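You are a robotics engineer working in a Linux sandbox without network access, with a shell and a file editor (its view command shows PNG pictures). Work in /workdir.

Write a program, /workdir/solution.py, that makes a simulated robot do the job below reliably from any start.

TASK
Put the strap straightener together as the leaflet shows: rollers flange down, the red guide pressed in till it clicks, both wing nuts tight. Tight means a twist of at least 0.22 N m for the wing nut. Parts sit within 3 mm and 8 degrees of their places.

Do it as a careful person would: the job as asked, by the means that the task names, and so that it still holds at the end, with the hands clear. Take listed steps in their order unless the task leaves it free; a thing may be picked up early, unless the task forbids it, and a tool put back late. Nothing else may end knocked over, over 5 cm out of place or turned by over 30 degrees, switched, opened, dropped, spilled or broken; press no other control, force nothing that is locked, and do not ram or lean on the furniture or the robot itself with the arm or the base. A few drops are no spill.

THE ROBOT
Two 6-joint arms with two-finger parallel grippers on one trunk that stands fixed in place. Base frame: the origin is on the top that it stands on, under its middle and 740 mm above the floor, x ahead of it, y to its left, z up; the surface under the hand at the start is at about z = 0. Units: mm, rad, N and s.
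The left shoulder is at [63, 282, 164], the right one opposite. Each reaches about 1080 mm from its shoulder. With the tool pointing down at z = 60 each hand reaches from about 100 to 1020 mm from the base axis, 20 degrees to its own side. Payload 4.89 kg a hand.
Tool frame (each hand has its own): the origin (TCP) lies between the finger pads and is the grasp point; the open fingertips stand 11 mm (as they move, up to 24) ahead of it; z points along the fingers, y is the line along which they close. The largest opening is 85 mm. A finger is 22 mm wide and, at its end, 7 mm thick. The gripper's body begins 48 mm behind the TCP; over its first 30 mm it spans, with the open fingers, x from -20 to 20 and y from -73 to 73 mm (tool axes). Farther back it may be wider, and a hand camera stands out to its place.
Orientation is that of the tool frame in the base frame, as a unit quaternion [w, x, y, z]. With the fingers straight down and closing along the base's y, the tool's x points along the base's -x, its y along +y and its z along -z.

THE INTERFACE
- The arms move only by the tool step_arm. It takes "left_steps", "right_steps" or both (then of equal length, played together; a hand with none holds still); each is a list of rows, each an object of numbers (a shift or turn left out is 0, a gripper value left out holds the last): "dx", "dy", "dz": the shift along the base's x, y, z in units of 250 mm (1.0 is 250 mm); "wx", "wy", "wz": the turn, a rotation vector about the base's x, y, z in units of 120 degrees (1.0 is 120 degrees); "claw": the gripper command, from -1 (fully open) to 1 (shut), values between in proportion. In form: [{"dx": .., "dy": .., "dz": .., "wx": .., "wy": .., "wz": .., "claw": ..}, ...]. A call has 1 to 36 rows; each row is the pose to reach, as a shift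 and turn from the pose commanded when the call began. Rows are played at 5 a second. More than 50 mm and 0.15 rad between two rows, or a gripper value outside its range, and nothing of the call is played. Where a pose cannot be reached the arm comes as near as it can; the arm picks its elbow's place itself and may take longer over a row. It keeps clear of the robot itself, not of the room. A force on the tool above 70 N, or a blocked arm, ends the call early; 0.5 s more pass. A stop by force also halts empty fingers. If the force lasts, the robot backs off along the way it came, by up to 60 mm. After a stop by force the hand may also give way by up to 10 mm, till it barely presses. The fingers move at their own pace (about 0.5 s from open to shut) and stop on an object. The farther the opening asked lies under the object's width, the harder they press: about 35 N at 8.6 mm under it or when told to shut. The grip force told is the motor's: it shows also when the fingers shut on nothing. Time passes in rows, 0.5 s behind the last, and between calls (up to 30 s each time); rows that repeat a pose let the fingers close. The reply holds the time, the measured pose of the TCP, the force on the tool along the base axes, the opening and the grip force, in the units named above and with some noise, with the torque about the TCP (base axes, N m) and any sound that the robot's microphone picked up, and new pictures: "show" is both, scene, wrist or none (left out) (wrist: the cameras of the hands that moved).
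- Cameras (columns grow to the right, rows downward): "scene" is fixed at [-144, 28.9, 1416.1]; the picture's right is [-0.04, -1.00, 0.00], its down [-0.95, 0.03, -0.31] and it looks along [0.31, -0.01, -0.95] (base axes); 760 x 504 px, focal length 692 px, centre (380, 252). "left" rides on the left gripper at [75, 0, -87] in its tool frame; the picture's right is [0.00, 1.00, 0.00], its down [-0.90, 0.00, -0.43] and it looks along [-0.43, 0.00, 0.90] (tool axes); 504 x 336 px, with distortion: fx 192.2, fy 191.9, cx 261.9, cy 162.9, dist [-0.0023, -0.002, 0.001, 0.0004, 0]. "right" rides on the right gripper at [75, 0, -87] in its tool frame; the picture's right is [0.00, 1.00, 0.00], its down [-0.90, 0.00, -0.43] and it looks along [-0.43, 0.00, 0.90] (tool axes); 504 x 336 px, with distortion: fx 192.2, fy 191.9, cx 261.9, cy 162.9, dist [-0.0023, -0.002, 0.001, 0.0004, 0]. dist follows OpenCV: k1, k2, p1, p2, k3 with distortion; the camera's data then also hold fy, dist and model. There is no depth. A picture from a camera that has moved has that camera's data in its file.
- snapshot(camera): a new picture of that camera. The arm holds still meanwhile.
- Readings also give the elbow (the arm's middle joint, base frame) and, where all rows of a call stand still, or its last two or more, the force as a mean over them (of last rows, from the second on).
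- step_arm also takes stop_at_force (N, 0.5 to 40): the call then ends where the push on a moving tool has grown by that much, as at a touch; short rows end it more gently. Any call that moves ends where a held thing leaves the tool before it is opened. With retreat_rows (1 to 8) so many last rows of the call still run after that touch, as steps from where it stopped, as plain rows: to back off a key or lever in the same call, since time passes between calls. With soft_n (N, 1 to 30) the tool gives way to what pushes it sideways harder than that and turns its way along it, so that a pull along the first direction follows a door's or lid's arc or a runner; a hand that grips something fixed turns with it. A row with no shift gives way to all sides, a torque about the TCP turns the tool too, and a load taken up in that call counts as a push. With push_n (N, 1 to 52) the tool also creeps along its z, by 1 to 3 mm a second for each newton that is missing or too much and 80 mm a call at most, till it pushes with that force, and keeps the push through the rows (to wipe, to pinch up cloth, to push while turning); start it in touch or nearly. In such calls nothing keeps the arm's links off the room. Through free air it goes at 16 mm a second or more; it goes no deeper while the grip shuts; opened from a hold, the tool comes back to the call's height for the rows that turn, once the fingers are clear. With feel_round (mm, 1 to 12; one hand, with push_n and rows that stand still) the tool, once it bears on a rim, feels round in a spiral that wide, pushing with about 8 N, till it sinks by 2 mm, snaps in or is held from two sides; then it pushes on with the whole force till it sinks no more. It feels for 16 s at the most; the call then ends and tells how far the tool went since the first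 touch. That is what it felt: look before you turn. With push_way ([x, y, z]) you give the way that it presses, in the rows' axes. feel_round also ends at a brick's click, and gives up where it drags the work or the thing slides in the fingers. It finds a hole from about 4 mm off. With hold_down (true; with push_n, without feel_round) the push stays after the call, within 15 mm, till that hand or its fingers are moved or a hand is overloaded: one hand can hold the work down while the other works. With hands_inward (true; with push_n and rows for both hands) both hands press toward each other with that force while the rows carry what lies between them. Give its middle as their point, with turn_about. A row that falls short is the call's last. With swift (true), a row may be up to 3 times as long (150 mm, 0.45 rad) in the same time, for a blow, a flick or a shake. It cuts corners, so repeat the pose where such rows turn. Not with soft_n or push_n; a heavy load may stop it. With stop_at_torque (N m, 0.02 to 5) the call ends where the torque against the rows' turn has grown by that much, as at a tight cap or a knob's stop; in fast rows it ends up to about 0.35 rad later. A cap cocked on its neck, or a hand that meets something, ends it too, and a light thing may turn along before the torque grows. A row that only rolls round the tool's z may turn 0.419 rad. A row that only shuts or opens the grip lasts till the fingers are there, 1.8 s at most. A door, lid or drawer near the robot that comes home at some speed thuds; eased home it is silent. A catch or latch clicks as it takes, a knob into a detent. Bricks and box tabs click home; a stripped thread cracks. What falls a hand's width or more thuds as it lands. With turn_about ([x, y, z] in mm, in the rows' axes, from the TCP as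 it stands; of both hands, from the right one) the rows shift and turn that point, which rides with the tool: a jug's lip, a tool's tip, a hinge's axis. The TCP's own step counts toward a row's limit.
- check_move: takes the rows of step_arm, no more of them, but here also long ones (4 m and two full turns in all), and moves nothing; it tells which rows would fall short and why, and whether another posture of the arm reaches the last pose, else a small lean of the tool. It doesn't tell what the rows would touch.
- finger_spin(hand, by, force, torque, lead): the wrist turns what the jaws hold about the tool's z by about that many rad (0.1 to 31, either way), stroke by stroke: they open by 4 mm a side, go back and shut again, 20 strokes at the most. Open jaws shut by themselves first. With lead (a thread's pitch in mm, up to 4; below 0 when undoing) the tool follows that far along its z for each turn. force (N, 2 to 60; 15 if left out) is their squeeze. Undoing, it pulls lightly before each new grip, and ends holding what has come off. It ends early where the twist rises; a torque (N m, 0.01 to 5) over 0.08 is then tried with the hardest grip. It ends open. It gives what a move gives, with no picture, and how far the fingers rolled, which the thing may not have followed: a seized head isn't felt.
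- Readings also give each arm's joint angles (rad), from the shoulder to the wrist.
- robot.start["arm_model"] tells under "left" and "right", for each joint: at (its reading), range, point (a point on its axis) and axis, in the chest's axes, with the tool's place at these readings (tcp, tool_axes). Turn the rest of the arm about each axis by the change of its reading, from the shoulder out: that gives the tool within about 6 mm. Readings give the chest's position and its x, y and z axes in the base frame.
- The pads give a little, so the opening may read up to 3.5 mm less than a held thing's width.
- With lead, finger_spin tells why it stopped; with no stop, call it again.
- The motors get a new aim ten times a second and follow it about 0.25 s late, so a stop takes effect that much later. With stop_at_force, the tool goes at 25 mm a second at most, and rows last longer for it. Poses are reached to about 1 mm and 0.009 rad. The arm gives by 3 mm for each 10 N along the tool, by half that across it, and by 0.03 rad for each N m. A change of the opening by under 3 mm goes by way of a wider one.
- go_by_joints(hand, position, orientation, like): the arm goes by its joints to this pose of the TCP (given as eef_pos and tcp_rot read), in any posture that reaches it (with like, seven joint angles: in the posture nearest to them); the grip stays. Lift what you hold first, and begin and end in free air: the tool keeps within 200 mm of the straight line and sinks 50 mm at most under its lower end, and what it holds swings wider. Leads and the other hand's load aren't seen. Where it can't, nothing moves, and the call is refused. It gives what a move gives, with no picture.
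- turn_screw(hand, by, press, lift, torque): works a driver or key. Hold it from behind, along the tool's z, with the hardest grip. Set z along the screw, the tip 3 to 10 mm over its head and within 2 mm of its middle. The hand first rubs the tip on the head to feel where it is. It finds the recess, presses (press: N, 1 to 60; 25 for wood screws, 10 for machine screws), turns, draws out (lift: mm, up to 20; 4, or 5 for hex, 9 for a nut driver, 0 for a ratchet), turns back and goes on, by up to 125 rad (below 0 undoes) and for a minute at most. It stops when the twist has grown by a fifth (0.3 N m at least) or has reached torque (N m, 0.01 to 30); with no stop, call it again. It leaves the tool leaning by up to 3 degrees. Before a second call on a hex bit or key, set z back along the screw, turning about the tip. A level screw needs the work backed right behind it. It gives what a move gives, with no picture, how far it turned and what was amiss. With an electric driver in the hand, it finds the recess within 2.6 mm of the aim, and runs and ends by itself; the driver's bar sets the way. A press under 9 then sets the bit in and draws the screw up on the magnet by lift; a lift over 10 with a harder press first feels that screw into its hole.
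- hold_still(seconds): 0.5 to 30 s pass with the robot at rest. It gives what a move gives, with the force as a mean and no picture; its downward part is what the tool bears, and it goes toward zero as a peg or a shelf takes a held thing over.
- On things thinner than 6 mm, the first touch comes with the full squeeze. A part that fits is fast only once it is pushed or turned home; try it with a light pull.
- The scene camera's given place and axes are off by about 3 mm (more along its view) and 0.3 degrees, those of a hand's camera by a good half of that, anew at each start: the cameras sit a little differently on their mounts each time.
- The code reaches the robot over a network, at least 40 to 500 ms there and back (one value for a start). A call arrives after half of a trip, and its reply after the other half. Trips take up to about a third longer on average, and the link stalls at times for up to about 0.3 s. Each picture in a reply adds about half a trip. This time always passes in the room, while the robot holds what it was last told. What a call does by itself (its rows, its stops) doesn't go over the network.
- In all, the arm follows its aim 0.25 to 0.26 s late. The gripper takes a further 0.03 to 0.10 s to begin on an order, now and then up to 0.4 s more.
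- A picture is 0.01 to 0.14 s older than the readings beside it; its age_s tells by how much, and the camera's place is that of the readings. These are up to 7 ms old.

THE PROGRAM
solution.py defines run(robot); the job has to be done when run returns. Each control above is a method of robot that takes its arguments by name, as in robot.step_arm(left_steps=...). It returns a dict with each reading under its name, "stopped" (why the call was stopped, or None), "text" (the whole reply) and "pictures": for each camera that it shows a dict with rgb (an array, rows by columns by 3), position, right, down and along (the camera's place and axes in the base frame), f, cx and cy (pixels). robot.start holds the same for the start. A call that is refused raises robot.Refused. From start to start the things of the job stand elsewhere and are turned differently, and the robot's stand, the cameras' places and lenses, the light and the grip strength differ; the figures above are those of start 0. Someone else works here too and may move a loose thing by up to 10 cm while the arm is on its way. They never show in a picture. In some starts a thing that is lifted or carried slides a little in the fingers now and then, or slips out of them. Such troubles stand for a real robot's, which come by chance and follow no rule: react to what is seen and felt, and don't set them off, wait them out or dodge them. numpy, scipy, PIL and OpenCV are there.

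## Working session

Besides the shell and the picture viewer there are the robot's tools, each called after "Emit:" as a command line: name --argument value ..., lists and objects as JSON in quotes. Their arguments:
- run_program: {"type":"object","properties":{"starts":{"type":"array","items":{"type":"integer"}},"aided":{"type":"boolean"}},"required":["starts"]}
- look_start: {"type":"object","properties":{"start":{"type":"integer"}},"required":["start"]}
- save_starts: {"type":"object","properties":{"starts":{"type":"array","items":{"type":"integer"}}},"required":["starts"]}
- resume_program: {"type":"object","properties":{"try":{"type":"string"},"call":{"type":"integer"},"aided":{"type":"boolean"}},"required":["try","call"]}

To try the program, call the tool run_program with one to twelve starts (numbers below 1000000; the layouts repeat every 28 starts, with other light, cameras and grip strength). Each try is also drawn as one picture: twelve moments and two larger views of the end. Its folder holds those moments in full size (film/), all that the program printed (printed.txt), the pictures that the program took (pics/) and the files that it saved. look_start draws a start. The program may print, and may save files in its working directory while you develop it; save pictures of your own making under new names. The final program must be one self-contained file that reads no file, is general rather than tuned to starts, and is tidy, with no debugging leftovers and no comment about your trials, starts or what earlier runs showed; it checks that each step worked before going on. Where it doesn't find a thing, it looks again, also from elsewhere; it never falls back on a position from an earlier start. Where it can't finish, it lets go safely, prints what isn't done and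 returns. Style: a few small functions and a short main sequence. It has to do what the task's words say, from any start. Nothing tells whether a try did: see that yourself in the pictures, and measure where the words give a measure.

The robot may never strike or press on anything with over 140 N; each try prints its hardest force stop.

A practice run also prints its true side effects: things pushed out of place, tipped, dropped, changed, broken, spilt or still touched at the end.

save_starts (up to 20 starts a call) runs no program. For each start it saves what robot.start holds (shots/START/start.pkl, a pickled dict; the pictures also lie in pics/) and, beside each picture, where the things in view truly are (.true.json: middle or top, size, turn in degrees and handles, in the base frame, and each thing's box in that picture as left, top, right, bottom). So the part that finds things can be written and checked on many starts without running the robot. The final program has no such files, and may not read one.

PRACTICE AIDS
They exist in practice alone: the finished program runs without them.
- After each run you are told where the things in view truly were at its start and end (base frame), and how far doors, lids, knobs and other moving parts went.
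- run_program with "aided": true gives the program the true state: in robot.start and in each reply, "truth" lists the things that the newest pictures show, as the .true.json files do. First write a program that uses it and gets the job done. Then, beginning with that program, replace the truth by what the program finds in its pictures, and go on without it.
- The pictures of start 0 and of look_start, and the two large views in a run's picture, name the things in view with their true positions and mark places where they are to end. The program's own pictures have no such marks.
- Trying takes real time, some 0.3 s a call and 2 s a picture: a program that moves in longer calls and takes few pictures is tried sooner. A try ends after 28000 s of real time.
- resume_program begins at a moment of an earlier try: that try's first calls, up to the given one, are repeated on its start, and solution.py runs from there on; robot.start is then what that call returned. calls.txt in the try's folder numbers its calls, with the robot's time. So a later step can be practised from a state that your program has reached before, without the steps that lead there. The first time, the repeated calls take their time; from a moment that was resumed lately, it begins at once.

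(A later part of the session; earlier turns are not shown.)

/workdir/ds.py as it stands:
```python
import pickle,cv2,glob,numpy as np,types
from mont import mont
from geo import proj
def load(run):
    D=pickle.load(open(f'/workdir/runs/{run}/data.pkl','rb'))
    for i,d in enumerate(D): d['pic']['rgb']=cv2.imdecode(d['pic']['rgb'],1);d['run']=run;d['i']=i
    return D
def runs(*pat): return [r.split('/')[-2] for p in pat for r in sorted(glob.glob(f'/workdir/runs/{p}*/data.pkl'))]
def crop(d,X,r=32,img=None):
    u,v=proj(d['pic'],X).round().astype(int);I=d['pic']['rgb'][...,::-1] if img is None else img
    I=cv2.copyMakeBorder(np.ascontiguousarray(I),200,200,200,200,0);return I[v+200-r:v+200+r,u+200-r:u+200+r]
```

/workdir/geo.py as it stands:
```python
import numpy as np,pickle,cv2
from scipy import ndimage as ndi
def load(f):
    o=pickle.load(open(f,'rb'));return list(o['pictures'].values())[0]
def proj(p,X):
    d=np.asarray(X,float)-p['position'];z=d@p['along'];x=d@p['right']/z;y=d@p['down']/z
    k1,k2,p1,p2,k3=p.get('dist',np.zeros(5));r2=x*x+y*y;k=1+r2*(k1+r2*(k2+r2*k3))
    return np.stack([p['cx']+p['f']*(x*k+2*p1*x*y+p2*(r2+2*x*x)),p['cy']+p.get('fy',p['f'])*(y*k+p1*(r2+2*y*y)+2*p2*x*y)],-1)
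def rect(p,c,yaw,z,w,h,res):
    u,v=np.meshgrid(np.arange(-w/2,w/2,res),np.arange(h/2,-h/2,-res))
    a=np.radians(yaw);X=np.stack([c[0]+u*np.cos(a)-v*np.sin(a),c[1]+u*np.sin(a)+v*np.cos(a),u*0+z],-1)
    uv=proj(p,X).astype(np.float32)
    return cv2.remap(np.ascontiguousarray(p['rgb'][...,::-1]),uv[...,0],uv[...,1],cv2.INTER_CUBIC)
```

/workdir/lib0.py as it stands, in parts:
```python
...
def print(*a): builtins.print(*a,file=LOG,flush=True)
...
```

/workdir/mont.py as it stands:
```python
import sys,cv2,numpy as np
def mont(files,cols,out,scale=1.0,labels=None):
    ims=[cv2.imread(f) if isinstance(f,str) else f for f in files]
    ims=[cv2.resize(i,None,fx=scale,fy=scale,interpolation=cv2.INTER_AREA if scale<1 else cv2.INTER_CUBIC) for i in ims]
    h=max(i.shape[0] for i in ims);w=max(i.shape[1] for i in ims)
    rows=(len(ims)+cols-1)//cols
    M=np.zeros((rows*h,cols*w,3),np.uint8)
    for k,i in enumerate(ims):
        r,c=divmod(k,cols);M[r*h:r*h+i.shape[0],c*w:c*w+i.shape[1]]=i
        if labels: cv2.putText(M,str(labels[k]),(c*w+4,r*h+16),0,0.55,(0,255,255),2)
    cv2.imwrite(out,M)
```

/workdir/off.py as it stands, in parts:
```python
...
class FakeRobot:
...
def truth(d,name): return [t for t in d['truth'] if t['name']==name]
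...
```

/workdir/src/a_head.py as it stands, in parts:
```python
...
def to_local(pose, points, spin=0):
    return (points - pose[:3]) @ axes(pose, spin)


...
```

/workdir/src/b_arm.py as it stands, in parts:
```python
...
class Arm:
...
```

View /workdir/v/a.png

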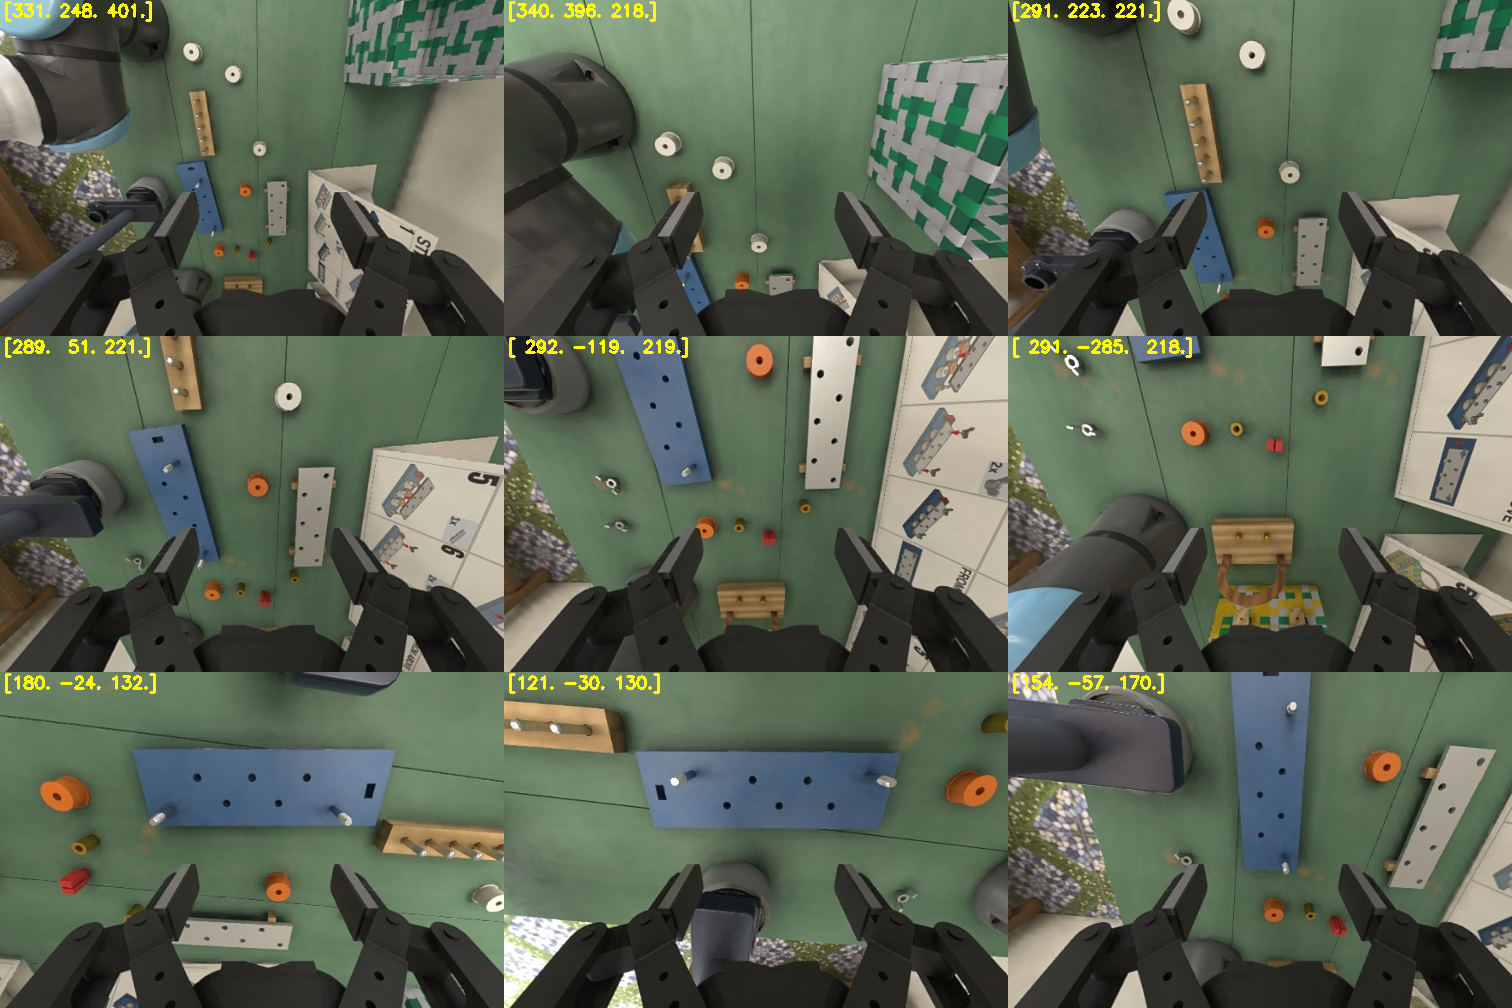

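Emit:
run_program --starts '[1,2,4,5,6,7,8,10,11,12,13,19]' --aided true

```text
start 1: the program ran to its end; ended at 630 s after 355 calls; force stops 0; side effects: none; picture: runs/019_start1/film.png
truly, at the start (base frame, mm): straightener base middle [185.0, -58.0, 30.0], turned -97.0 degrees; axle middle [84.0, 247.0, 28.0], turned -92.0 degrees; roller middle [243.0, 243.0, 11.0], turned -53.0 degrees; axle middle [83.0, 217.0, 28.0], turned -92.0 degrees; roller middle [284.0, -328.0, 11.0], turned -124.0 degrees; axle middle [82.0, 187.0, 28.0], turned -92.0 degrees; roller middle [474.0, 241.0, 11.0], turned 77.0 degrees; axle middle [81.0, 157.0, 28.0], turned -92.0 degrees; roller middle [383.0, -392.0, 11.0], turned 157.0 degrees; axle middle [80.0, 127.0, 28.0], turned -92.0 degrees; roller middle [293.0, 318.0, 11.0], turned 115.0 degrees; brass spacer middle [241.0, -238.0, 11.0], turned -122.0 degrees; brass spacer middle [270.0, 62.0, 11.0], turned -35.0 degrees; cover plate middle [403.0, -30.0, 17.0], turned -87.0 degrees; wing nut middle [379.0, -302.0, 10.0], turned 171.0 degrees; strap guide middle [338.0, -241.0, 17.0], turned 61.0 degrees
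truly, at the end (base frame, mm): straightener base middle [185.0, -58.0, 30.0], turned -97.0 degrees; axle middle [162.0, -125.0, 30.0], turned -86.0 degrees; roller middle [177.0, -14.0, 29.0], turned -7.0 degrees; axle middle [193.0, -100.0, 30.0], turned -94.0 degrees; roller middle [200.0, -45.0, 29.0], turned 174.0 degrees; axle middle [169.0, -69.0, 30.0], turned -83.0 degrees; roller middle [162.0, -125.0, 29.0], turned 130.0 degrees; axle middle [200.0, -45.0, 30.0], turned -53.0 degrees; roller middle [193.0, -101.0, 29.0], turned 144.0 degrees; axle middle [177.0, -14.0, 30.0], turned -24.0 degrees; roller middle [169.0, -69.0, 29.0], turned 107.0 degrees; brass spacer middle [191.0, -161.0, 29.0], turned -131.0 degrees; brass spacer middle [214.0, 14.0, 29.0], turned -36.0 degrees; cover plate middle [403.0, -30.0, 17.0], turned -87.0 degrees; wing nut middle [379.0, -302.0, 10.0], turned 171.0 degrees; wing nut middle [92.0, -185.0, 10.0], turned -82.0 degrees
white roller: gone
white roller: gone
guide: gone
guide: not found
guide: not found
Not done: guide and what follows it.

start 2: the program ran to its end; ended at 710 s after 420 calls; force stops 0; side effects: none; picture: runs/019_start2/film.png
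truly, at the start (base frame, mm): straightener base middle [270.0, -37.0, 30.0], turned -84.0 degrees; roller middle [276.0, 313.0, 11.0], turned 167.0 degrees; roller middle [375.0, -156.0, 11.0], turned -128.0 degrees; roller middle [104.0, -31.0, 11.0], turned 83.0 degrees; roller middle [18.0, -237.0, 11.0], turned 35.0 degrees; roller middle [139.0, 154.0, 11.0], turned -97.0 degrees; brass spacer middle [339.0, -281.0, 11.0], turned 74.0 degrees; brass spacer middle [115.0, -126.0, 11.0], turned -163.0 degrees; cover plate middle [376.0, 1.0, 17.0], turned -90.0 degrees; wing nut middle [227.0, -301.0, 10.0], turned -7.0 degrees; strap guide middle [441.0, -132.0, 17.0], turned -107.0 degrees; leaflet middle [586.0, -30.0, 133.0], turned -93.0 degrees; woven hamper middle [600.0, 400.0, 90.0], turned -85.0 degrees; plate rest middle [376.0, 1.0, 7.0], turned -90.0 degrees; basket handle middle [260.0, -465.0, 65.0], turned -90.0 degrees; leaflet middle [609.0, -640.0, 133.0], turned -90.0 degrees
truly, at the end (base frame, mm): straightener base middle [270.0, -37.0, 30.0], turned -84.0 degrees; axle middle [263.0, -106.0, 30.0], turned -118.0 degrees; roller middle [264.0, -106.0, 29.0], turned 71.0 degrees; axle middle [287.0, -76.0, 30.0], turned -9.0 degrees; axle middle [258.0, -51.0, 30.0], turned -69.0 degrees; roller middle [252.0, 5.0, 29.0], turned 22.0 degrees; roller middle [258.0, -51.0, 29.0], turned -4.0 degrees; cover plate middle [274.0, -49.0, 43.0], turned -84.0 degrees; wing nut middle [281.0, 40.0, 63.0], turned -176.0 degrees; wing nut middle [299.0, -135.0, 63.0], turned -106.0 degrees; strap guide middle [258.0, 74.0, 25.0], turned -85.0 degrees; plate rest middle [376.0, 1.0, 7.0], turned -90.0 degrees; leaflet middle [586.0, -30.0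, 133.0], turned -93.0 degrees; brass pin middle [285.0, -415.0, 23.0], turned -90.0 degrees; basket handle middle [260.0, -465.0, 65.0], turned -90.0 degrees; handle holder middle [260.0, -440.0, 12.0], turned -90.0 degrees
orange roller: gone
white roller: gone
white roller: gone

start 4: the program ran to its end; ended at 747 s after 387 calls; force stops 0; side effects: none; picture: runs/019_start4/film.png
truly, at the start (base frame, mm): straightener base middle [264.0, -20.0, 30.0], turned -96.0 degrees; axle middle [110.0, 243.0, 28.0], turned -82.0 degrees; roller middle [172.0, -79.0, 11.0], turned 2.0 degrees; axle middle [114.0, 214.0, 28.0], turned -82.0 degrees; axle middle [119.0, 184.0, 28.0], turned -82.0 degrees; roller middle [250.0, 150.0, 11.0], turned 174.0 degrees; axle middle [123.0, 154.0, 28.0], turned -82.0 degrees; roller middle [344.0, -231.0, 11.0], turned 78.0 degrees; axle middle [128.0, 125.0, 28.0], turned -82.0 degrees; roller middle [443.0, 203.0, 11.0], turned 74.0 degrees; brass spacer middle [366.0, -299.0, 11.0], turned -36.0 degrees; cover plate middle [390.0, -50.0, 17.0], turned -79.0 degrees; wing nut middle [362.0, 121.0, 10.0], turned 85.0 degrees; strap guide middle [404.0, -270.0, 17.0], turned -13.0 degrees; woven hamper middle [600.0, 400.0, 90.0], turned -85.0 degrees; leaflet middle [595.0, -37.0, 133.0], turned -90.0 degrees
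truly, at the end (base frame, mm): straightener base middle [263.0, -20.0, 30.0], turned -96.0 degrees; axle middle [242.0, -87.0, 30.0], turned -82.0 degrees; roller middle [255.0, 24.0, 29.0], turned 11.0 degrees; axle middle [272.0, -62.0, 30.0], turned -78.0 degrees; roller middle [278.0, -7.0, 29.0], turned -96.0 degrees; axle middle [248.0, -31.0, 30.0], turned 69.0 degrees; roller middle [248.0, -31.0, 29.0], turned 173.0 degrees; axle middle [278.0, -7.0, 30.0], turned 5.0 degrees; axle middle [255.0, 24.0, 30.0], turned -142.0 degrees; roller middle [242.0, -87.0, 29.0], turned 129.0 degrees; brass spacer middle [271.0, -123.0, 29.0], turned -34.0 degrees; cover plate middle [264.0, -33.0, 43.0], turned -96.0 degrees; wing nut middle [290.0, 53.0, 63.0], turned -10.0 degrees; wing nut middle [271.0, -122.0, 63.0], turned -10.0 degrees; strap guide middle [275.0, 90.0, 25.0], turned 84.0 degrees; plate rest middle [390.0, -50.0, 7.0], turned -79.0 degrees
orange roller: gone
white roller: gone
white roller: gone

start 5: the program ran to its end; ended at 572 s after 326 calls; force stops 0; side effects: none; picture: runs/019_start5/film.png
truly, at the start (base frame, mm): straightener base middle [255.0, -3.0, 30.0], turned -92.0 degrees; roller middle [210.0, 197.0, 11.0], turned -69.0 degrees; axle middle [88.0, 253.0, 28.0], turned -103.0 degrees; roller middle [56.0, -87.0, 11.0], turned -108.0 degrees; axle middle [82.0, 224.0, 28.0], turned -103.0 degrees; roller middle [388.0, 135.0, 11.0], turned 132.0 degrees; axle middle [75.0, 195.0, 28.0], turned -103.0 degrees; roller middle [426.0, -280.0, 11.0], turned -100.0 degrees; axle middle [68.0, 166.0, 28.0], turned -103.0 degrees; roller middle [454.0, 210.0, 11.0], turned 58.0 degrees; cover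 plate middle [378.0, -36.0, 17.0], turned -109.0 degrees; wing nut middle [114.0, -66.0, 10.0], turned 113.0 degrees; strap guide middle [157.0, -151.0, 17.0], turned 113.0 degrees; woven hamper middle [600.0, 450.0, 90.0], turned -85.0 degrees; leaflet middle [629.0, 41.0, 133.0], turned -90.0 degrees; plate rest middle [378.0, -36.0, 7.0], turned -109.0 degrees
truly, at the end (base frame, mm): straightener base middle [255.0, -3.0, 30.0], turned -92.0 degrees; axle middle [239.0, -71.0, 30.0], turned -136.0 degrees; roller middle [241.0, -15.0, 29.0], turned -79.0 degrees; axle middle [267.0, -44.0, 30.0], turned -34.0 degrees; roller middle [269.0, 11.0, 29.0], turned -90.0 degrees; axle middle [241.0, -15.0, 30.0], turned -131.0 degrees; roller middle [243.0, 40.0, 29.0], turned 103.0 degrees; axle middle [269.0, 12.0, 30.0], turned -16.0 degrees; roller middle [267.0, -44.0, 29.0], turned -135.0 degrees; axle middle [243.0, 41.0, 30.0], turned -47.0 degrees; roller middle [239.0, -72.0, 29.0], turned 104.0 degrees; brass spacer middle [277.0, 71.0, 29.0], turned 116.0 degrees; brass spacer middle [271.0, -105.0, 29.0], turned -166.0 degrees; cover plate middle [378.0, -36.0, 17.0], turned -109.0 degrees; wing nut middle [10.0, -271.0, 10.0], turned 90.0 degrees; wing nut middle [114.0, -66.0, 10.0], turned 113.0 degrees
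white roller: gone
white roller: gone
guide: gone
guide: gone
guide: gone
Not done: guide and what follows it.

start 6: the program ran to its end; ended at 654 s after 357 calls; force stops 0; side effects: none; picture: runs/019_start6/film.png
truly, at the start (base frame, mm): straightener base middle [262.0, -38.0, 30.0], turned -87.0 degrees; axle middle [206.0, 299.0, 28.0], turned -52.0 degrees; roller middle [455.0, 43.0, 11.0], turned -157.0 degrees; axle middle [224.0, 275.0, 28.0], turned -52.0 degrees; roller middle [459.0, -42.0, 11.0], turned 133.0 degrees; axle middle [242.0, 251.0, 28.0], turned -52.0 degrees; roller middle [120.0, 74.0, 11.0], turned -144.0 degrees; axle middle [261.0, 228.0, 28.0], turned -52.0 degrees; roller middle [406.0, -223.0, 11.0], turned 91.0 degrees; axle middle [279.0, 204.0, 28.0], turned -52.0 degrees; roller middle [355.0, 246.0, 11.0], turned -123.0 degrees; brass spacer middle [120.0, -268.0, 11.0], turned -27.0 degrees; brass spacer middle [258.0, -210.0, 11.0], turned 140.0 degrees; cover plate middle [378.0, -37.0, 17.0], turned -92.0 degrees; wing nut middle [172.0, -157.0, 10.0], turned 11.0 degrees; wing nut middle [161.0, -61.0, 10.0], turned -49.0 degrees
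truly, at the end (base frame, mm): straightener base middle [262.0, -38.0, 30.0], turned -87.0 degrees; roller middle [250.0, -51.0, 29.0], turned -116.0 degrees; roller middle [274.0, -22.0, 29.0], turned 87.0 degrees; roller middle [245.0, 4.0, 29.0], turned -162.0 degrees; roller middle [277.0, -77.0, 29.0], turned 153.0 degrees; axle middle [246.0, 5.0, 30.0], turned -10.0 degrees; roller middle [252.0, -107.0, 29.0], turned -133.0 degrees; brass spacer middle [287.0, -136.0, 29.0], turned 31.0 degrees; brass spacer middle [277.0, 38.0, 29.0], turned 155.0 degrees; cover plate middle [378.0, -37.0, 17.0], turned -92.0 degrees; wing nut middle [172.0, -157.0, 10.0], turned 11.0 degrees; wing nut middle [161.0, -61.0, 10.0], turned -49.0 degrees; strap guide middle [293.0, -298.0, 17.0], turned 28.0 degrees; brass pin middle [285.0, -415.0, 23.0], turned -90.0 degrees; brass pin middle [235.0, -415.0, 23.0], turned -90.0 degrees; basket handle middle [260.0, -465.0, 65.0], turned -90.0 degrees
white roller: gone
guide: not found
guide: not found
guide: not found
Not done: guide and what follows it.

start 7: the program ran to its end; ended at 643 s after 372 calls; force stops 0; side effects: none; picture: runs/019_start7/film.png
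truly, at the start (base frame, mm): straightener base middle [273.0, 17.0, 30.0], turned -89.0 degrees; roller middle [431.0, 277.0, 11.0], turned 128.0 degrees; roller middle [112.0, -77.0, 11.0], turned 41.0 degrees; roller middle [139.0, 82.0, 11.0], turned 97.0 degrees; roller middle [387.0, -167.0, 11.0], turned 88.0 degrees; roller middle [359.0, 234.0, 11.0], turned 53.0 degrees; brass spacer middle [83.0, -14.0, 11.0], turned -166.0 degrees; cover plate middle [371.0, 22.0, 17.0], turned -92.0 degrees; wing nut middle [448.0, -42.0, 10.0], turned 34.0 degrees; wing nut middle [234.0, -247.0, 10.0], turned 127.0 degrees; strap guide middle [298.0, -179.0, 17.0], turned 157.0 degrees; leaflet middle [606.0, -18.0, 133.0], turned -84.0 degrees; woven hamper middle [600.0, 450.0, 90.0], turned -85.0 degrees; plate rest middle [370.0, 22.0, 7.0], turned -92.0 degrees; axle holder middle [193.0, 246.0, 10.0], turned -79.0 degrees
truly, at the end (base frame, mm): straightener base middle [272.0, 17.0, 30.0], turned -88.0 degrees; axle middle [261.0, -52.0, 30.0], turned -74.0 degrees; roller middle [261.0, -52.0, 29.0], turned 120.0 degrees; axle middle [287.0, -23.0, 30.0], turned -43.0 degrees; axle middle [259.0, 4.0, 30.0], turned -101.0 degrees; roller middle [258.0, 60.0, 29.0], turned 98.0 degrees; axle middle [286.0, 33.0, 30.0], turned -46.0 degrees; roller middle [287.0, -23.0, 29.0], turned 62.0 degrees; axle middle [258.0, 60.0, 30.0], turned -52.0 degrees; roller middle [259.0, 3.0, 29.0], turned 45.0 degrees; brass spacer middle [290.0, 92.0, 29.0], turned 117.0 degrees; brass spacer middle [295.0, -83.0, 29.0], turned 104.0 degrees; cover plate middle [276.0, 4.0, 43.0], turned -88.0 degrees; wing nut middle [289.0, 93.0, 63.0], turned 179.0 degrees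; wing nut middle [294.0, -83.0, 63.0], turned 179.0 degrees; strap guide middle [269.0, 128.0, 25.0], turned 93.0 degrees
orange roller: gone
white roller: gone

start 8: the program ran to its end; ended at 573 s after 350 calls; force stops 0; side effects: none; picture: runs/019_start8/film.png
truly, at the start (base frame, mm): straightener base middle [261.0, -48.0, 30.0], turned -87.0 degrees; axle middle [266.0, 286.0, 28.0], turned -118.0 degrees; roller middle [68.0, 245.0, 11.0], turned 114.0 degrees; axle middle [252.0, 259.0, 28.0], turned -118.0 degrees; roller middle [114.0, -185.0, 11.0], turned 51.0 degrees; axle middle [237.0, 233.0, 28.0], turned -118.0 degrees; roller middle [366.0, 128.0, 11.0], turned 15.0 degrees; axle middle [223.0, 207.0, 28.0], turned -118.0 degrees; roller middle [429.0, -173.0, 11.0], turned 118.0 degrees; axle middle [209.0, 180.0, 28.0], turned -118.0 degrees; roller middle [120.0, 39.0, 11.0], turned -169.0 degrees; brass spacer middle [357.0, -189.0, 11.0], turned -143.0 degrees; brass spacer middle [52.0, -72.0, 11.0], turned -41.0 degrees; cover plate middle [378.0, -18.0, 17.0], turned -96.0 degrees; wing nut middle [167.0, -260.0, 10.0], turned 6.0 degrees; wing nut middle [357.0, -301.0, 10.0], turned -33.0 degrees
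truly, at the end (base frame, mm): straightener base middle [261.0, -48.0, 30.0], turned -87.0 degrees; roller middle [251.0, -117.0, 29.0], turned 49.0 degrees; roller middle [273.0, -32.0, 29.0], turned 125.0 degrees; roller middle [248.0, -61.0, 29.0], turned -42.0 degrees; roller middle [276.0, -87.0, 29.0], turned 124.0 degrees; roller middle [244.0, -5.0, 29.0], turned -117.0 degrees; brass spacer middle [275.0, 29.0, 29.0], turned -146.0 degrees; brass spacer middle [285.0, -148.0, 29.0], turned -87.0 degrees; cover plate middle [378.0, -18.0, 17.0], turned -96.0 degrees; wing nut middle [167.0, -260.0, 10.0], turned 6.0 degrees; wing nut middle [357.0, -301.0, 10.0], turned -33.0 degrees; strap guide middle [153.0, -65.0, 17.0], turned -3.0 degrees; basket handle middle [260.0, -465.0, 65.0], turned -90.0 degrees; brass pin middle [285.0, -415.0, 23.0], turned -90.0 degrees; brass pin middle [235.0, -415.0, 23.0], turned -90.0 degrees; handle holder middle [260.0, -440.0, 12.0], turned -90.0 degrees
guide: not found
guide: not found
guide: not found
Not done: guide and what follows it.

start 10: the program ran to its end; ended at 592 s after 371 calls; force stops 0; side effects: none; picture: runs/019_start10/film.png
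truly, at the start (base frame, mm): straightener base middle [260.0, -28.0, 30.0], turned -90.0 degrees; roller middle [164.0, 14.0, 11.0], turned 57.0 degrees; roller middle [212.0, -279.0, 11.0], turned 0.0 degrees; roller middle [463.0, -8.0, 11.0], turned -45.0 degrees; brass spacer middle [155.0, -184.0, 11.0], turned -91.0 degrees; brass spacer middle [93.0, -78.0, 11.0], turned 145.0 degrees; cover plate middle [366.0, -19.0, 17.0], turned -85.0 degrees; wing nut middle [375.0, -146.0, 10.0], turned 3.0 degrees; wing nut middle [143.0, -121.0, 10.0], turned 158.0 degrees; leaflet middle [602.0, -173.0, 133.0], turned -90.0 degrees; woven hamper middle [600.0, 400.0, 90.0], turned -85.0 degrees; plate rest middle [365.0, -19.0, 7.0], turned -85.0 degrees
truly, at the end (base frame, mm): straightener base middle [260.0, -28.0, 30.0], turned -90.0 degrees; axle middle [247.0, -96.0, 30.0], turned 47.0 degrees; roller middle [246.0, 16.0, 29.0], turned 72.0 degrees; axle middle [273.0, -68.0, 30.0], turned -20.0 degrees; axle middle [247.0, -40.0, 30.0], turned -44.0 degrees; roller middle [246.0, -96.0, 29.0], turned 46.0 degrees; axle middle [273.0, -12.0, 30.0], turned -21.0 degrees; roller middle [273.0, -68.0, 29.0], turned -25.0 degrees; roller middle [247.0, -40.0, 29.0], turned -27.0 degrees; cover plate middle [262.0, -39.0, 43.0], turned -90.0 degrees; wing nut middle [279.0, -128.0, 63.0], turned 177.0 degrees; wing nut middle [279.0, 48.0, 63.0], turned -3.0 degrees; strap guide middle [260.0, 84.0, 25.0], turned -90.0 degrees; plate rest middle [365.0, -19.0, 7.0], turned -85.0 degrees; brass pin middle [285.0, -415.0, 23.0], turned -90.0 degrees; leaflet middle [602.0, -173.0, 133.0], turned -90.0 degrees

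start 11: the program ran to its end; ended at 743 s after 378 calls; force stops 0; side effects: none; picture: runs/019_start11/film.png
truly, at the start (base frame, mm): straightener base middle [199.0, -84.0, 30.0], turned -77.0 degrees; roller middle [190.0, 127.0, 11.0], turned -146.0 degrees; roller middle [203.0, -327.0, 11.0], turned 150.0 degrees; roller middle [302.0, 175.0, 11.0], turned -13.0 degrees; roller middle [223.0, -256.0, 11.0], turned -153.0 degrees; roller middle [398.0, 39.0, 11.0], turned -157.0 degrees; brass spacer middle [44.0, -145.0, 11.0], turned 163.0 degrees; cover plate middle [326.0, -90.0, 17.0], turned -90.0 degrees; wing nut middle [380.0, -321.0, 10.0], turned 22.0 degrees; strap guide middle [380.0, -228.0, 17.0], turned -20.0 degrees; woven hamper middle [550.0, 350.0, 90.0], turned -85.0 degrees; leaflet middle [553.0, -40.0, 133.0], turned -85.0 degrees; plate rest middle [325.0, -90.0, 7.0], turned -90.0 degrees; leaflet middle [559.0, -690.0, 133.0], turned -90.0 degrees
truly, at the end (base frame, mm): straightener base middle [199.0, -84.0, 30.0], turned -77.0 degrees; axle middle [202.0, -153.0, 30.0], turned -32.0 degrees; roller middle [176.0, -44.0, 29.0], turned -106.0 degrees; axle middle [221.0, -120.0, 30.0], turned -23.0 degrees; axle middle [189.0, -99.0, 30.0], turned -30.0 degrees; roller middle [202.0, -153.0, 29.0], turned 15.0 degrees; roller middle [189.0, -99.0, 29.0], turned 88.0 degrees; cover plate middle [205.0, -96.0, 43.0], turned -77.0 degrees; wing nut middle [200.0, -6.0, 63.0], turned 10.0 degrees; wing nut middle [241.0, -177.0, 63.0], turned -169.0 degrees; strap guide middle [173.0, 25.0, 25.0], turned -77.0 degrees; plate rest middle [325.0, -90.0, 7.0], turned -90.0 degrees; brass pin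 middle [235.0, -465.0, 23.0], turned -90.0 degrees; brass pin middle [185.0, -465.0, 23.0], turned -90.0 degrees; leaflet middle [553.0, -40.0, 133.0], turned -85.0 degrees; basket handle middle [210.0, -515.0, 65.0], turned -90.0 degrees
white roller: gone
white roller: gone
white roller: gone

start 12: the program ran to its end; ended at 612 s after 304 calls; force stops 0; side effects: none; picture: runs/019_start12/film.png
truly, at the start (base frame, mm): straightener base middle [277.0, -17.0, 30.0], turned -89.0 degrees; roller middle [265.0, 157.0, 11.0], turned 162.0 degrees; roller middle [129.0, -75.0, 11.0], turned 168.0 degrees; roller middle [365.0, 115.0, 11.0], turned -103.0 degrees; roller middle [401.0, -178.0, 11.0], turned 165.0 degrees; roller middle [109.0, 83.0, 11.0], turned 104.0 degrees; brass spacer middle [219.0, -190.0, 11.0], turned -60.0 degrees; brass spacer middle [177.0, -1.0, 11.0], turned 81.0 degrees; cover plate middle [378.0, -27.0, 17.0], turned -92.0 degrees; wing nut middle [149.0, -202.0, 10.0], turned -106.0 degrees; wing nut middle [440.0, -116.0, 10.0], turned 88.0 degrees; strap guide middle [43.0, -231.0, 17.0], turned 135.0 degrees; leaflet middle [621.0, 39.0, 133.0], turned -90.0 degrees; woven hamper middle [600.0, 400.0, 90.0], turned -85.0 degrees; plate rest middle [377.0, -27.0, 7.0], turned -92.0 degrees
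truly, at the end (base frame, mm): straightener base middle [276.0, -17.0, 30.0], turned -89.0 degrees; axle middle [263.0, -86.0, 30.0], turned -44.0 degrees; roller middle [263.0, -30.0, 29.0], turned 168.0 degrees; axle middle [290.0, -58.0, 30.0], turned -18.0 degrees; roller middle [289.0, -2.0, 29.0], turned 137.0 degrees; axle middle [263.0, -30.0, 30.0], turned 39.0 degrees; roller middle [262.0, 25.0, 29.0], turned -78.0 degrees; axle middle [289.0, -2.0, 30.0], turned -25.0 degrees; roller middle [290.0, -57.0, 29.0], turned -180.0 degrees; axle middle [262.0, 26.0, 30.0], turned -45.0 degrees; roller middle [263.0, -86.0, 29.0], turned 98.0 degrees; brass spacer middle [295.0, -118.0, 29.0], turned -6.0 degrees; brass spacer middle [295.0, 58.0, 29.0], turned 104.0 degrees; cover plate middle [378.0, -27.0, 17.0], turned -92.0 degrees; wing nut middle [149.0, -202.0, 10.0], turned -106.0 degrees; wing nut middle [440.0, -116.0, 10.0], turned 88.0 degrees
guide: gone
guide: the arm fell short
guide: gone
Not done: guide and what follows it.

start 13: the program ran to its end; ended at 358 s after 186 calls; force stops 0; side effects: none; picture: runs/019_start13/film.png
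truly, at the start (base frame, mm): straightener base middle [263.0, -65.0, 30.0], turned -86.0 degrees; axle middle [246.0, 284.0, 28.0], turned -78.0 degrees; roller middle [136.0, 36.0, 11.0], turned 70.0 degrees; axle middle [252.0, 255.0, 28.0], turned -78.0 degrees; roller middle [165.0, -93.0, 11.0], turned 16.0 degrees; axle middle [258.0, 225.0, 28.0], turned -78.0 degrees; roller middle [25.0, 182.0, 11.0], turned -51.0 degrees; axle middle [265.0, 196.0, 28.0], turned -78.0 degrees; roller middle [94.0, -266.0, 11.0], turned -39.0 degrees; axle middle [271.0, 167.0, 28.0], turned -78.0 degrees; roller middle [345.0, 204.0, 11.0], turned 167.0 degrees; brass spacer middle [393.0, -133.0, 11.0], turned -27.0 degrees; brass spacer middle [408.0, -175.0, 11.0], turned -137.0 degrees; cover plate middle [371.0, 36.0, 17.0], turned -88.0 degrees; wing nut middle [447.0, 52.0, 10.0], turned -42.0 degrees; wing nut middle [292.0, -271.0, 10.0], turned -104.0 degrees
truly, at the end (base frame, mm): straightener base middle [263.0, -65.0, 30.0], turned -86.0 degrees; axle middle [262.0, -148.0, 22.0], turned -5.0 degrees; roller middle [136.0, 36.0, 11.0], turned 70.0 degrees; axle middle [279.0, -104.0, 30.0], turned -101.0 degrees; roller middle [165.0, -93.0, 11.0], turned 16.0 degrees; axle middle [250.0, -79.0, 30.0], turned -101.0 degrees; roller middle [25.0, 182.0, 11.0], turned -51.0 degrees; axle middle [275.0, -49.0, 30.0], turned -101.0 degrees; roller middle [94.0, -266.0, 11.0], turned -39.0 degrees; axle middle [246.0, -22.0, 30.0], turned -56.0 degrees; roller middle [345.0, 204.0, 11.0], turned 167.0 degrees; brass spacer middle [393.0, -133.0, 11.0], turned -27.0 degrees; brass spacer middle [408.0, -175.0, 11.0], turned -137.0 degrees; cover plate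 middle [371.0, 36.0, 17.0], turned -88.0 degrees; wing nut middle [447.0, 52.0, 10.0], turned -42.0 degrees; wing nut middle [292.0, -271.0, 10.0], turned -104.0 degrees
axle: stopped in row 1 (left hand): the held thing left the tool; the commanded pose is now the measured one
axle: not found
axle: not found
Not done: axle and what follows it.

start 19: the program ran to its end; ended at 570 s after 356 calls; force stops 0; side effects: none; picture: runs/019_start19/film.png
truly, at the start (base frame, mm): straightener base middle [255.0, 51.0, 30.0], turned -82.0 degrees; axle middle [251.0, 369.0, 28.0], turned -110.0 degrees; roller middle [379.0, 285.0, 11.0], turned -156.0 degrees; axle middle [241.0, 341.0, 28.0], turned -110.0 degrees; roller middle [399.0, -194.0, 11.0], turned -25.0 degrees; axle middle [230.0, 313.0, 28.0], turned -110.0 degrees; roller middle [323.0, 473.0, 11.0], turned 127.0 degrees; axle middle [220.0, 285.0, 28.0], turned -110.0 degrees; roller middle [158.0, 167.0, 11.0], turned 179.0 degrees; axle middle [209.0, 257.0, 28.0], turned -110.0 degrees; roller middle [70.0, 168.0, 11.0], turned -139.0 degrees; brass spacer middle [450.0, 23.0, 11.0], turned -110.0 degrees; brass spacer middle [327.0, -159.0, 11.0], turned 73.0 degrees; cover plate middle [374.0, 87.0, 17.0], turned -97.0 degrees; wing nut middle [221.0, -117.0, 10.0], turned 171.0 degrees; wing nut middle [51.0, -197.0, 10.0], turned -34.0 degrees
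truly, at the end (base frame, mm): straightener base middle [255.0, 51.0, 30.0], turned -82.0 degrees; axle middle [251.0, -18.0, 30.0], turned -158.0 degrees; roller middle [244.0, 37.0, 29.0], turned 129.0 degrees; axle middle [274.0, 13.0, 30.0], turned -98.0 degrees; roller middle [274.0, 13.0, 29.0], turned -23.0 degrees; axle middle [244.0, 37.0, 30.0], turned -46.0 degrees; roller middle [251.0, -18.0, 29.0], turned 129.0 degrees; axle middle [267.0, 69.0, 30.0], turned -136.0 degrees; roller middle [267.0, 69.0, 29.0], turned -174.0 degrees; axle middle [236.0, 93.0, 30.0], turned -96.0 degrees; roller middle [236.0, 93.0, 29.0], turned 156.0 degrees; brass spacer middle [264.0, 129.0, 29.0], turned -34.0 degrees; brass spacer middle [288.0, -45.0, 29.0], turned 67.0 degrees; cover plate middle [374.0, 87.0, 17.0], turned -97.0 degrees; wing nut middle [221.0, -117.0, 10.0], turned 171.0 degrees; wing nut middle [51.0, -197.0, 10.0], turned -34.0 degrees
white roller: gone
white roller: gone
guide: gone
guide: not found
guide: gone
Not done: guide and what follows it.
```

```bash
cd /workdir; cat > t6.py <<'EOF'
import ds,sys,numpy as np,pickle
from off import *
for r in ds.runs(*sys.argv[1:]):
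    D=pickle.load(open(f'runs/{r}/data.pkl','rb'));out=[];last=None
    for d in D:
        A=Arm(FakeRobot(d['reply']),d['hand'])
        held=[(t['name'],to_local(A.pose,np.array(t['centre'])),t['tilt']) for t in d['truth'] if np.linalg.norm(to_local(A.pose,np.array(t['centre']))-[0,0,-20])<30 and t['name'] in ('axle','roller','brass spacer','strap guide','cover plate','wing nut')]
        held.sort(key=lambda h:np.linalg.norm(h[1]-[0,0,-20]))
        if d['tag'].endswith('pick_up/look'): last=held[0] if held else None
        elif 'insert' in d['tag'] and last and held:
            if np.linalg.norm(held[0][1]-last[1])>2.2 or held[0][2]>3: out.append((d['clock'],held[0][0],(held[0][1]-last[1]).round(1).tolist(),held[0][2]))
    print(r,out)
EOF
python3 t6.py 019; grep -h -A3 -B6 "left the tool" runs/019*/log.txt | cut -c1-260; grep -c NOSINK runs/019*/log.txt | head -0; ./sm 019 | grep -v "^[0-9]" | grep -v "finger_spin\|tighten\|^==" | cut -c1-150 | grep -v "refind\|find \|heard: snap" | head -20
```

```text
019_start1 []
019_start10 []
019_start11 []
019_start12 []
019_start13 []
019_start19 []
019_start2 []
019_start4 []
019_start5 []
019_start6 []
019_start7 [(530.3, 'cover plate', [0.1, 0.1, -4.8], 1)]
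019_start8 []
 196.6 PLAN axle [246.0, 284.0, 28.0, -78.0, 0.0] ('left', [250.0, 281.4, 53.8, -33.0, -11.5], [254.6, -139.1, 55.8, -86.0, -11.5]) checks 2
 200.0 l fill/pick_up/grip/step {} [276.8, -107.4, 124.9] w 21.7 F [-0.9, 0.1, 0.6] 
 204.4 PIC 25 fill/pick_up/refind/look ([262.7, 272.3, 121.4, -32.7, -11.7], [])
 212.3 l fill/pick_up/grip/step {} [249.8, 281.8, 53.4] w 7.8 F [0.1, 0.7, 0.4] 
 212.3 PIC 26 fill/pick_up/look ([249.8, 281.8, 53.4, -33.3, -11.7], [('axle', [0.8, -0.2, -25.8], 0, -45)])
 219.1 PIC 27 fill/insert/refind_base/look ([253.7, -138.8, 124.1, -85.8, -11.5], [])
 220.9 l fill/insert/settle/go/step {} [253.8, -138.6, 124.2] w 0.0 F [-1.1, 0.0, -0.7] stopped in row 1 (left hand): the held thing left the tool; 
 220.9 TROUBLE fill/insert/settle/go stopped in row 1 (left hand): the held thing left the tool; the commanded pose is now the measured one
 220.9 PIC 28 look ([253.8, -138.6, 124.2, -85.8, -11.4], [])
 222.9 l grip/step {} [253.8, -138.6, 124.2] w 6.0 F [0.3, 0.2, 0.2] 
 226.8 l grip/step {} [254.8, -139.5, 199.5] w 85.1 F [0.1, 0.5, -0.8] 

      45.2 TROUBLE survey/travel out of reach

      29.5 TROUBLE survey/travel out of reach
      33.8 TROUBLE survey/travel out of reach

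      35.5 TROUBLE survey/travel out of reach
      41.2 TROUBLE survey/travel out of reach

      35.5 TROUBLE survey/travel out of reach
      41.6 TROUBLE survey/travel out of reach
     594.1 TROUBLE fill/pick_up/find/use/park/go the arm fell short

      51.1 TROUBLE survey/travel out of reach
     220.9 TROUBLE fill/insert/settle/go stopped in row 1 (left hand): the held thing left the tool; the commanded pose is now the measured one

      29.4 TROUBLE survey/travel out of reach

      42.2 TROUBLE survey/travel out of reach
```

```bash
cd /workdir; grep -h "push_n" runs/01[789]*/log.txt | sed 's/.* F \[[^]]*\] //' | sed 's/-\?[0-9]\+\.\?[0-9]*/N/g; s/left\|right/H/' | sort | uniq -c | sort -rn | cut -c1-400; grep -h "push_n" runs/01[789]*/log.txt | grep -v "it sank" | cut -c1-330 | sed "s/fill.insert.step//; s/'push_way.*-1\]//" | head -14; ./sm 019_start7 | cut -c1-200
```

```text
    120 stopped in row N (H hand): it sank and bears again, or is held from two sides;  the left tool went since the first touch: [N, N, N]
     81 stopped in row N (H hand): it sank and bears again, or is held from two sides;  the right tool went since the first touch: [N, N, N]
     16 
     14  the H tool went since the first touch: [N, N, N]
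      4 stopped in row N (H hand): it sank and bears again, or is held from two sides;  the left tool went since the first touch: [N, N, N] heard: snap
      2 stopped in row N (H hand): it sank and bears again, or is held from two sides;  the right tool went since the first touch: [N, N, N] heard: snap
      1  heard: snap
  82.9 l  {'push_n': 8, } [253.8, 12.9, 55.4] w 8.3 F [-1.8, 2.3, 10.8] 
 123.5 l  {'push_n': 8, } [278.8, -17.2, 67.6] w 7.6 F [-0.3, 1.9, 8.7] 
 172.3 l  {'push_n': 8, } [251.3, -47.4, 55.8] w 8.2 F [-1.4, 2.6, 8.8] 
 209.8 l  {'push_n': 8, } [280.8, -73.4, 64.1] w 7.5 F [-1.5, 0.4, -0.7] 
 258.6 l  {'push_n': 8, } [253.4, -105.9, 56.4] w 8.0 F [3.7, 0.3, 1.0] 
 303.0 l  {'push_n': 8, } [259.6, 19.4, 50.0] w 32.0 F [0.7, 0.2, 0.3] 
 344.6 l  {'push_n': 8, } [275.3, -10.8, 49.2] w 31.1 F [-1.3, 1.5, 8.6] 
 399.7 l  {'push_n': 8, } [252.4, -38.6, 48.8] w 31.5 F [-1.1, 0.7, 5.0] 
 440.2 l  {'push_n': 8, } [273.4, -69.0, 83.9] w 31.6 F [0.4, 0.2, 7.8] 
 509.4 l  {'push_n': 8, } [249.8, -94.2, 48.6] w 31.8 F [-1.3, 0.9, 11.1] 
 553.8 l  {'push_n': 8, } [287.9, 48.4, 50.9] w 16.6 F [-1.6, 1.6, 8.5] 
 596.1 l  {'push_n': 8, } [272.6, -129.4, 92.4] w 16.0 F [-0.8, -1.1, 7.0] 
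 646.3 l  {'push_n': 8, } [269.9, 80.1, 45.8] w 21.8 F [-1.5, 0.8, 4.1]  heard: snap
 648.5 l  {'push_n': 25, } [270.0, 80.1, 45.8] w 21.8 F [-7.5, 4.3, 22.2] 
== 019_start7

      42.3 TROUBLE survey/travel out of reach
42 axle (205,187) l y-79 t0 y-59 t0 c2 [-0.4 0.0 -27.5 t0] [-0.8 -0.7 -28.1 t1] >-0.1 -0.4 -9.8
67 axle (199,217) l y-79 t-11 y-74 t-11 c2 [0.4 0.4 -26.5 t0] [0.1 0.3 -26.1 t0] >0.2 -0.1 -9.6
92 axle (193,246) l y-64 t-11 y-119 t-11 c2 [-0.3 -0.3 -26.2 t1] [0.5 0.4 -26.3 t0] >-1.2 0.8 -0.6
141 axle (187,275) r y101 t0 y91 t0 c2 [-1.1 -0.3 -26.9 t0] [-0.4 -0.1 -26.7 t1] >1.0 1.4 -1.5
173 axle (181,305) r y71 t0 y61 t0 c2 [-0.6 -0.3 -27.0 t0] [-1.2 -0.4 -27.5 t0] >-1.7 0.3 -1.1
207 white roller (139,82) r y142 t0 y136 t0 c2 [1.2 0.4 -20.7 t0] [1.2 0.2 -21.1 t1] >0.9 -3.2 -34.9
243 orange roller (139,82) r y187 t11 y166 t11 c2
     248.9 TROUBLE fill/pick_up/refind gone
253 orange roller (112,-77) r y176 t11 y166 t11 c2 [0.8 0.4 -20.1 t0] [1.1 -0.2 -20.7 t0] >0.2 -1.6 0.1
286 white roller (359,234) r y68 t-11 y61 t-11 c2 [-0.2 0.1 -21.6 t0] [-0.1 -0.0 -21.4 t0] >-1.5 -1.2 -0.3
319 orange roller (387,-167) r y-32 t11 y-59 t11 c2 [0.9 0.1 -20.0 t0] [0.3 0.7 -20.2 t1] >1.6 -1.5 0.1
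351 white roller (387,-167) r y43 t0 y46 t0 c2
     358.9 TROUBLE fill/pick_up/refind gone
363 white roller (431,277) r y53 t0 y46 t0 c2 [-1.0 -0.2 -21.2 t0] [-0.8 -0.1 -21.5 t0] >0.4 0.1 -35.0
395 spacer (83,-14) r y179 t11 y106 t11 c2 [-0.3 0.2 -22.1 t0] [-0.3 -0.2 -21.9 t0] >-1.1 -0.6 -0.8
435 spacer (80,29) r y182 t11 y91 t11 c2 [0.3 0.6 -21.8 t1] [0.1 0.3 -21.8 t1] >1.5 0.4 -0.4
468 guide (298,-179) r y157 t0 y92 t0 c2 [-0.7 0.3 -23.0 t1] [-0.7 0.2 -23.7 t1] >0.1 -1.0 -8.6 snap >-0.1 -0.1 -0.3 NOSINK
514 cover (371,22) r y88 t0 y92 t0 c2 [0.0 0.2 -11.0 t0] [0.2 0.3 -15.8 t1] >1.2 -1.5 -1.1 NOSINK
555 wing nut (448,-42) r y124 t0 y91 t0 c2 [-0.4 -0.6 -16.1 t0] [0.1 0.4 -16.2 t0] >0.0 -0.7 -0.8
     590.6 r fill/tighten {'hand': 'right', 'by': 3.2, 'lead': 1.25, 'torque': 0.35} [289.3, 93.1, 78.4] w 56.7 F [0.2, -0.7, 0.4]  fingers rolled: 3.194 strokes: 2
593 wing nut (234,-247) r y37 t-11 y-88 t-11 c2 [0.6 0.2 -17.0 t2] [-0.1 -0.3 -17.2 t2] >0.1 0.0 -0.6
     638.5 r fill/tighten {'hand': 'right', 'by': 3.2, 'lead': 1.25, 'torque': 0.35} [294.3, -84.1, 78.5] w 56.8 F [0.0, -0.1, -0.5]  fingers rolled: 3.194 strokes: 2
```

```bash
cd /workdir; cat > t7.py <<'EOF'
from off import *
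ims=[]
for r in ds.runs('017','018','019_start2','019_start4','019_start7','019_start10','019_start11'):
    D=ds.load(r);c=[]
    for d in D:
        for t in truth(d,'strap guide'):
            X=np.array(t['centre']);dist=np.linalg.norm(X-d['pic']['position']);u,v=ds.proj(d['pic'],X)
            if 30<u<470 and 25<v<175 and X[2]<20: c.append((dist,d['i'],X))
    for dist,i,X in sorted(c,key=lambda a:a[0])[:3]: ims.append(cv2.resize(ds.crop(D[i],X,int(5200/dist)),(180,180),interpolation=cv2.INTER_CUBIC))
mont(ims[:24],8,'v/a.png')
EOF
python3 t7.py
```

```text
(no output)
```

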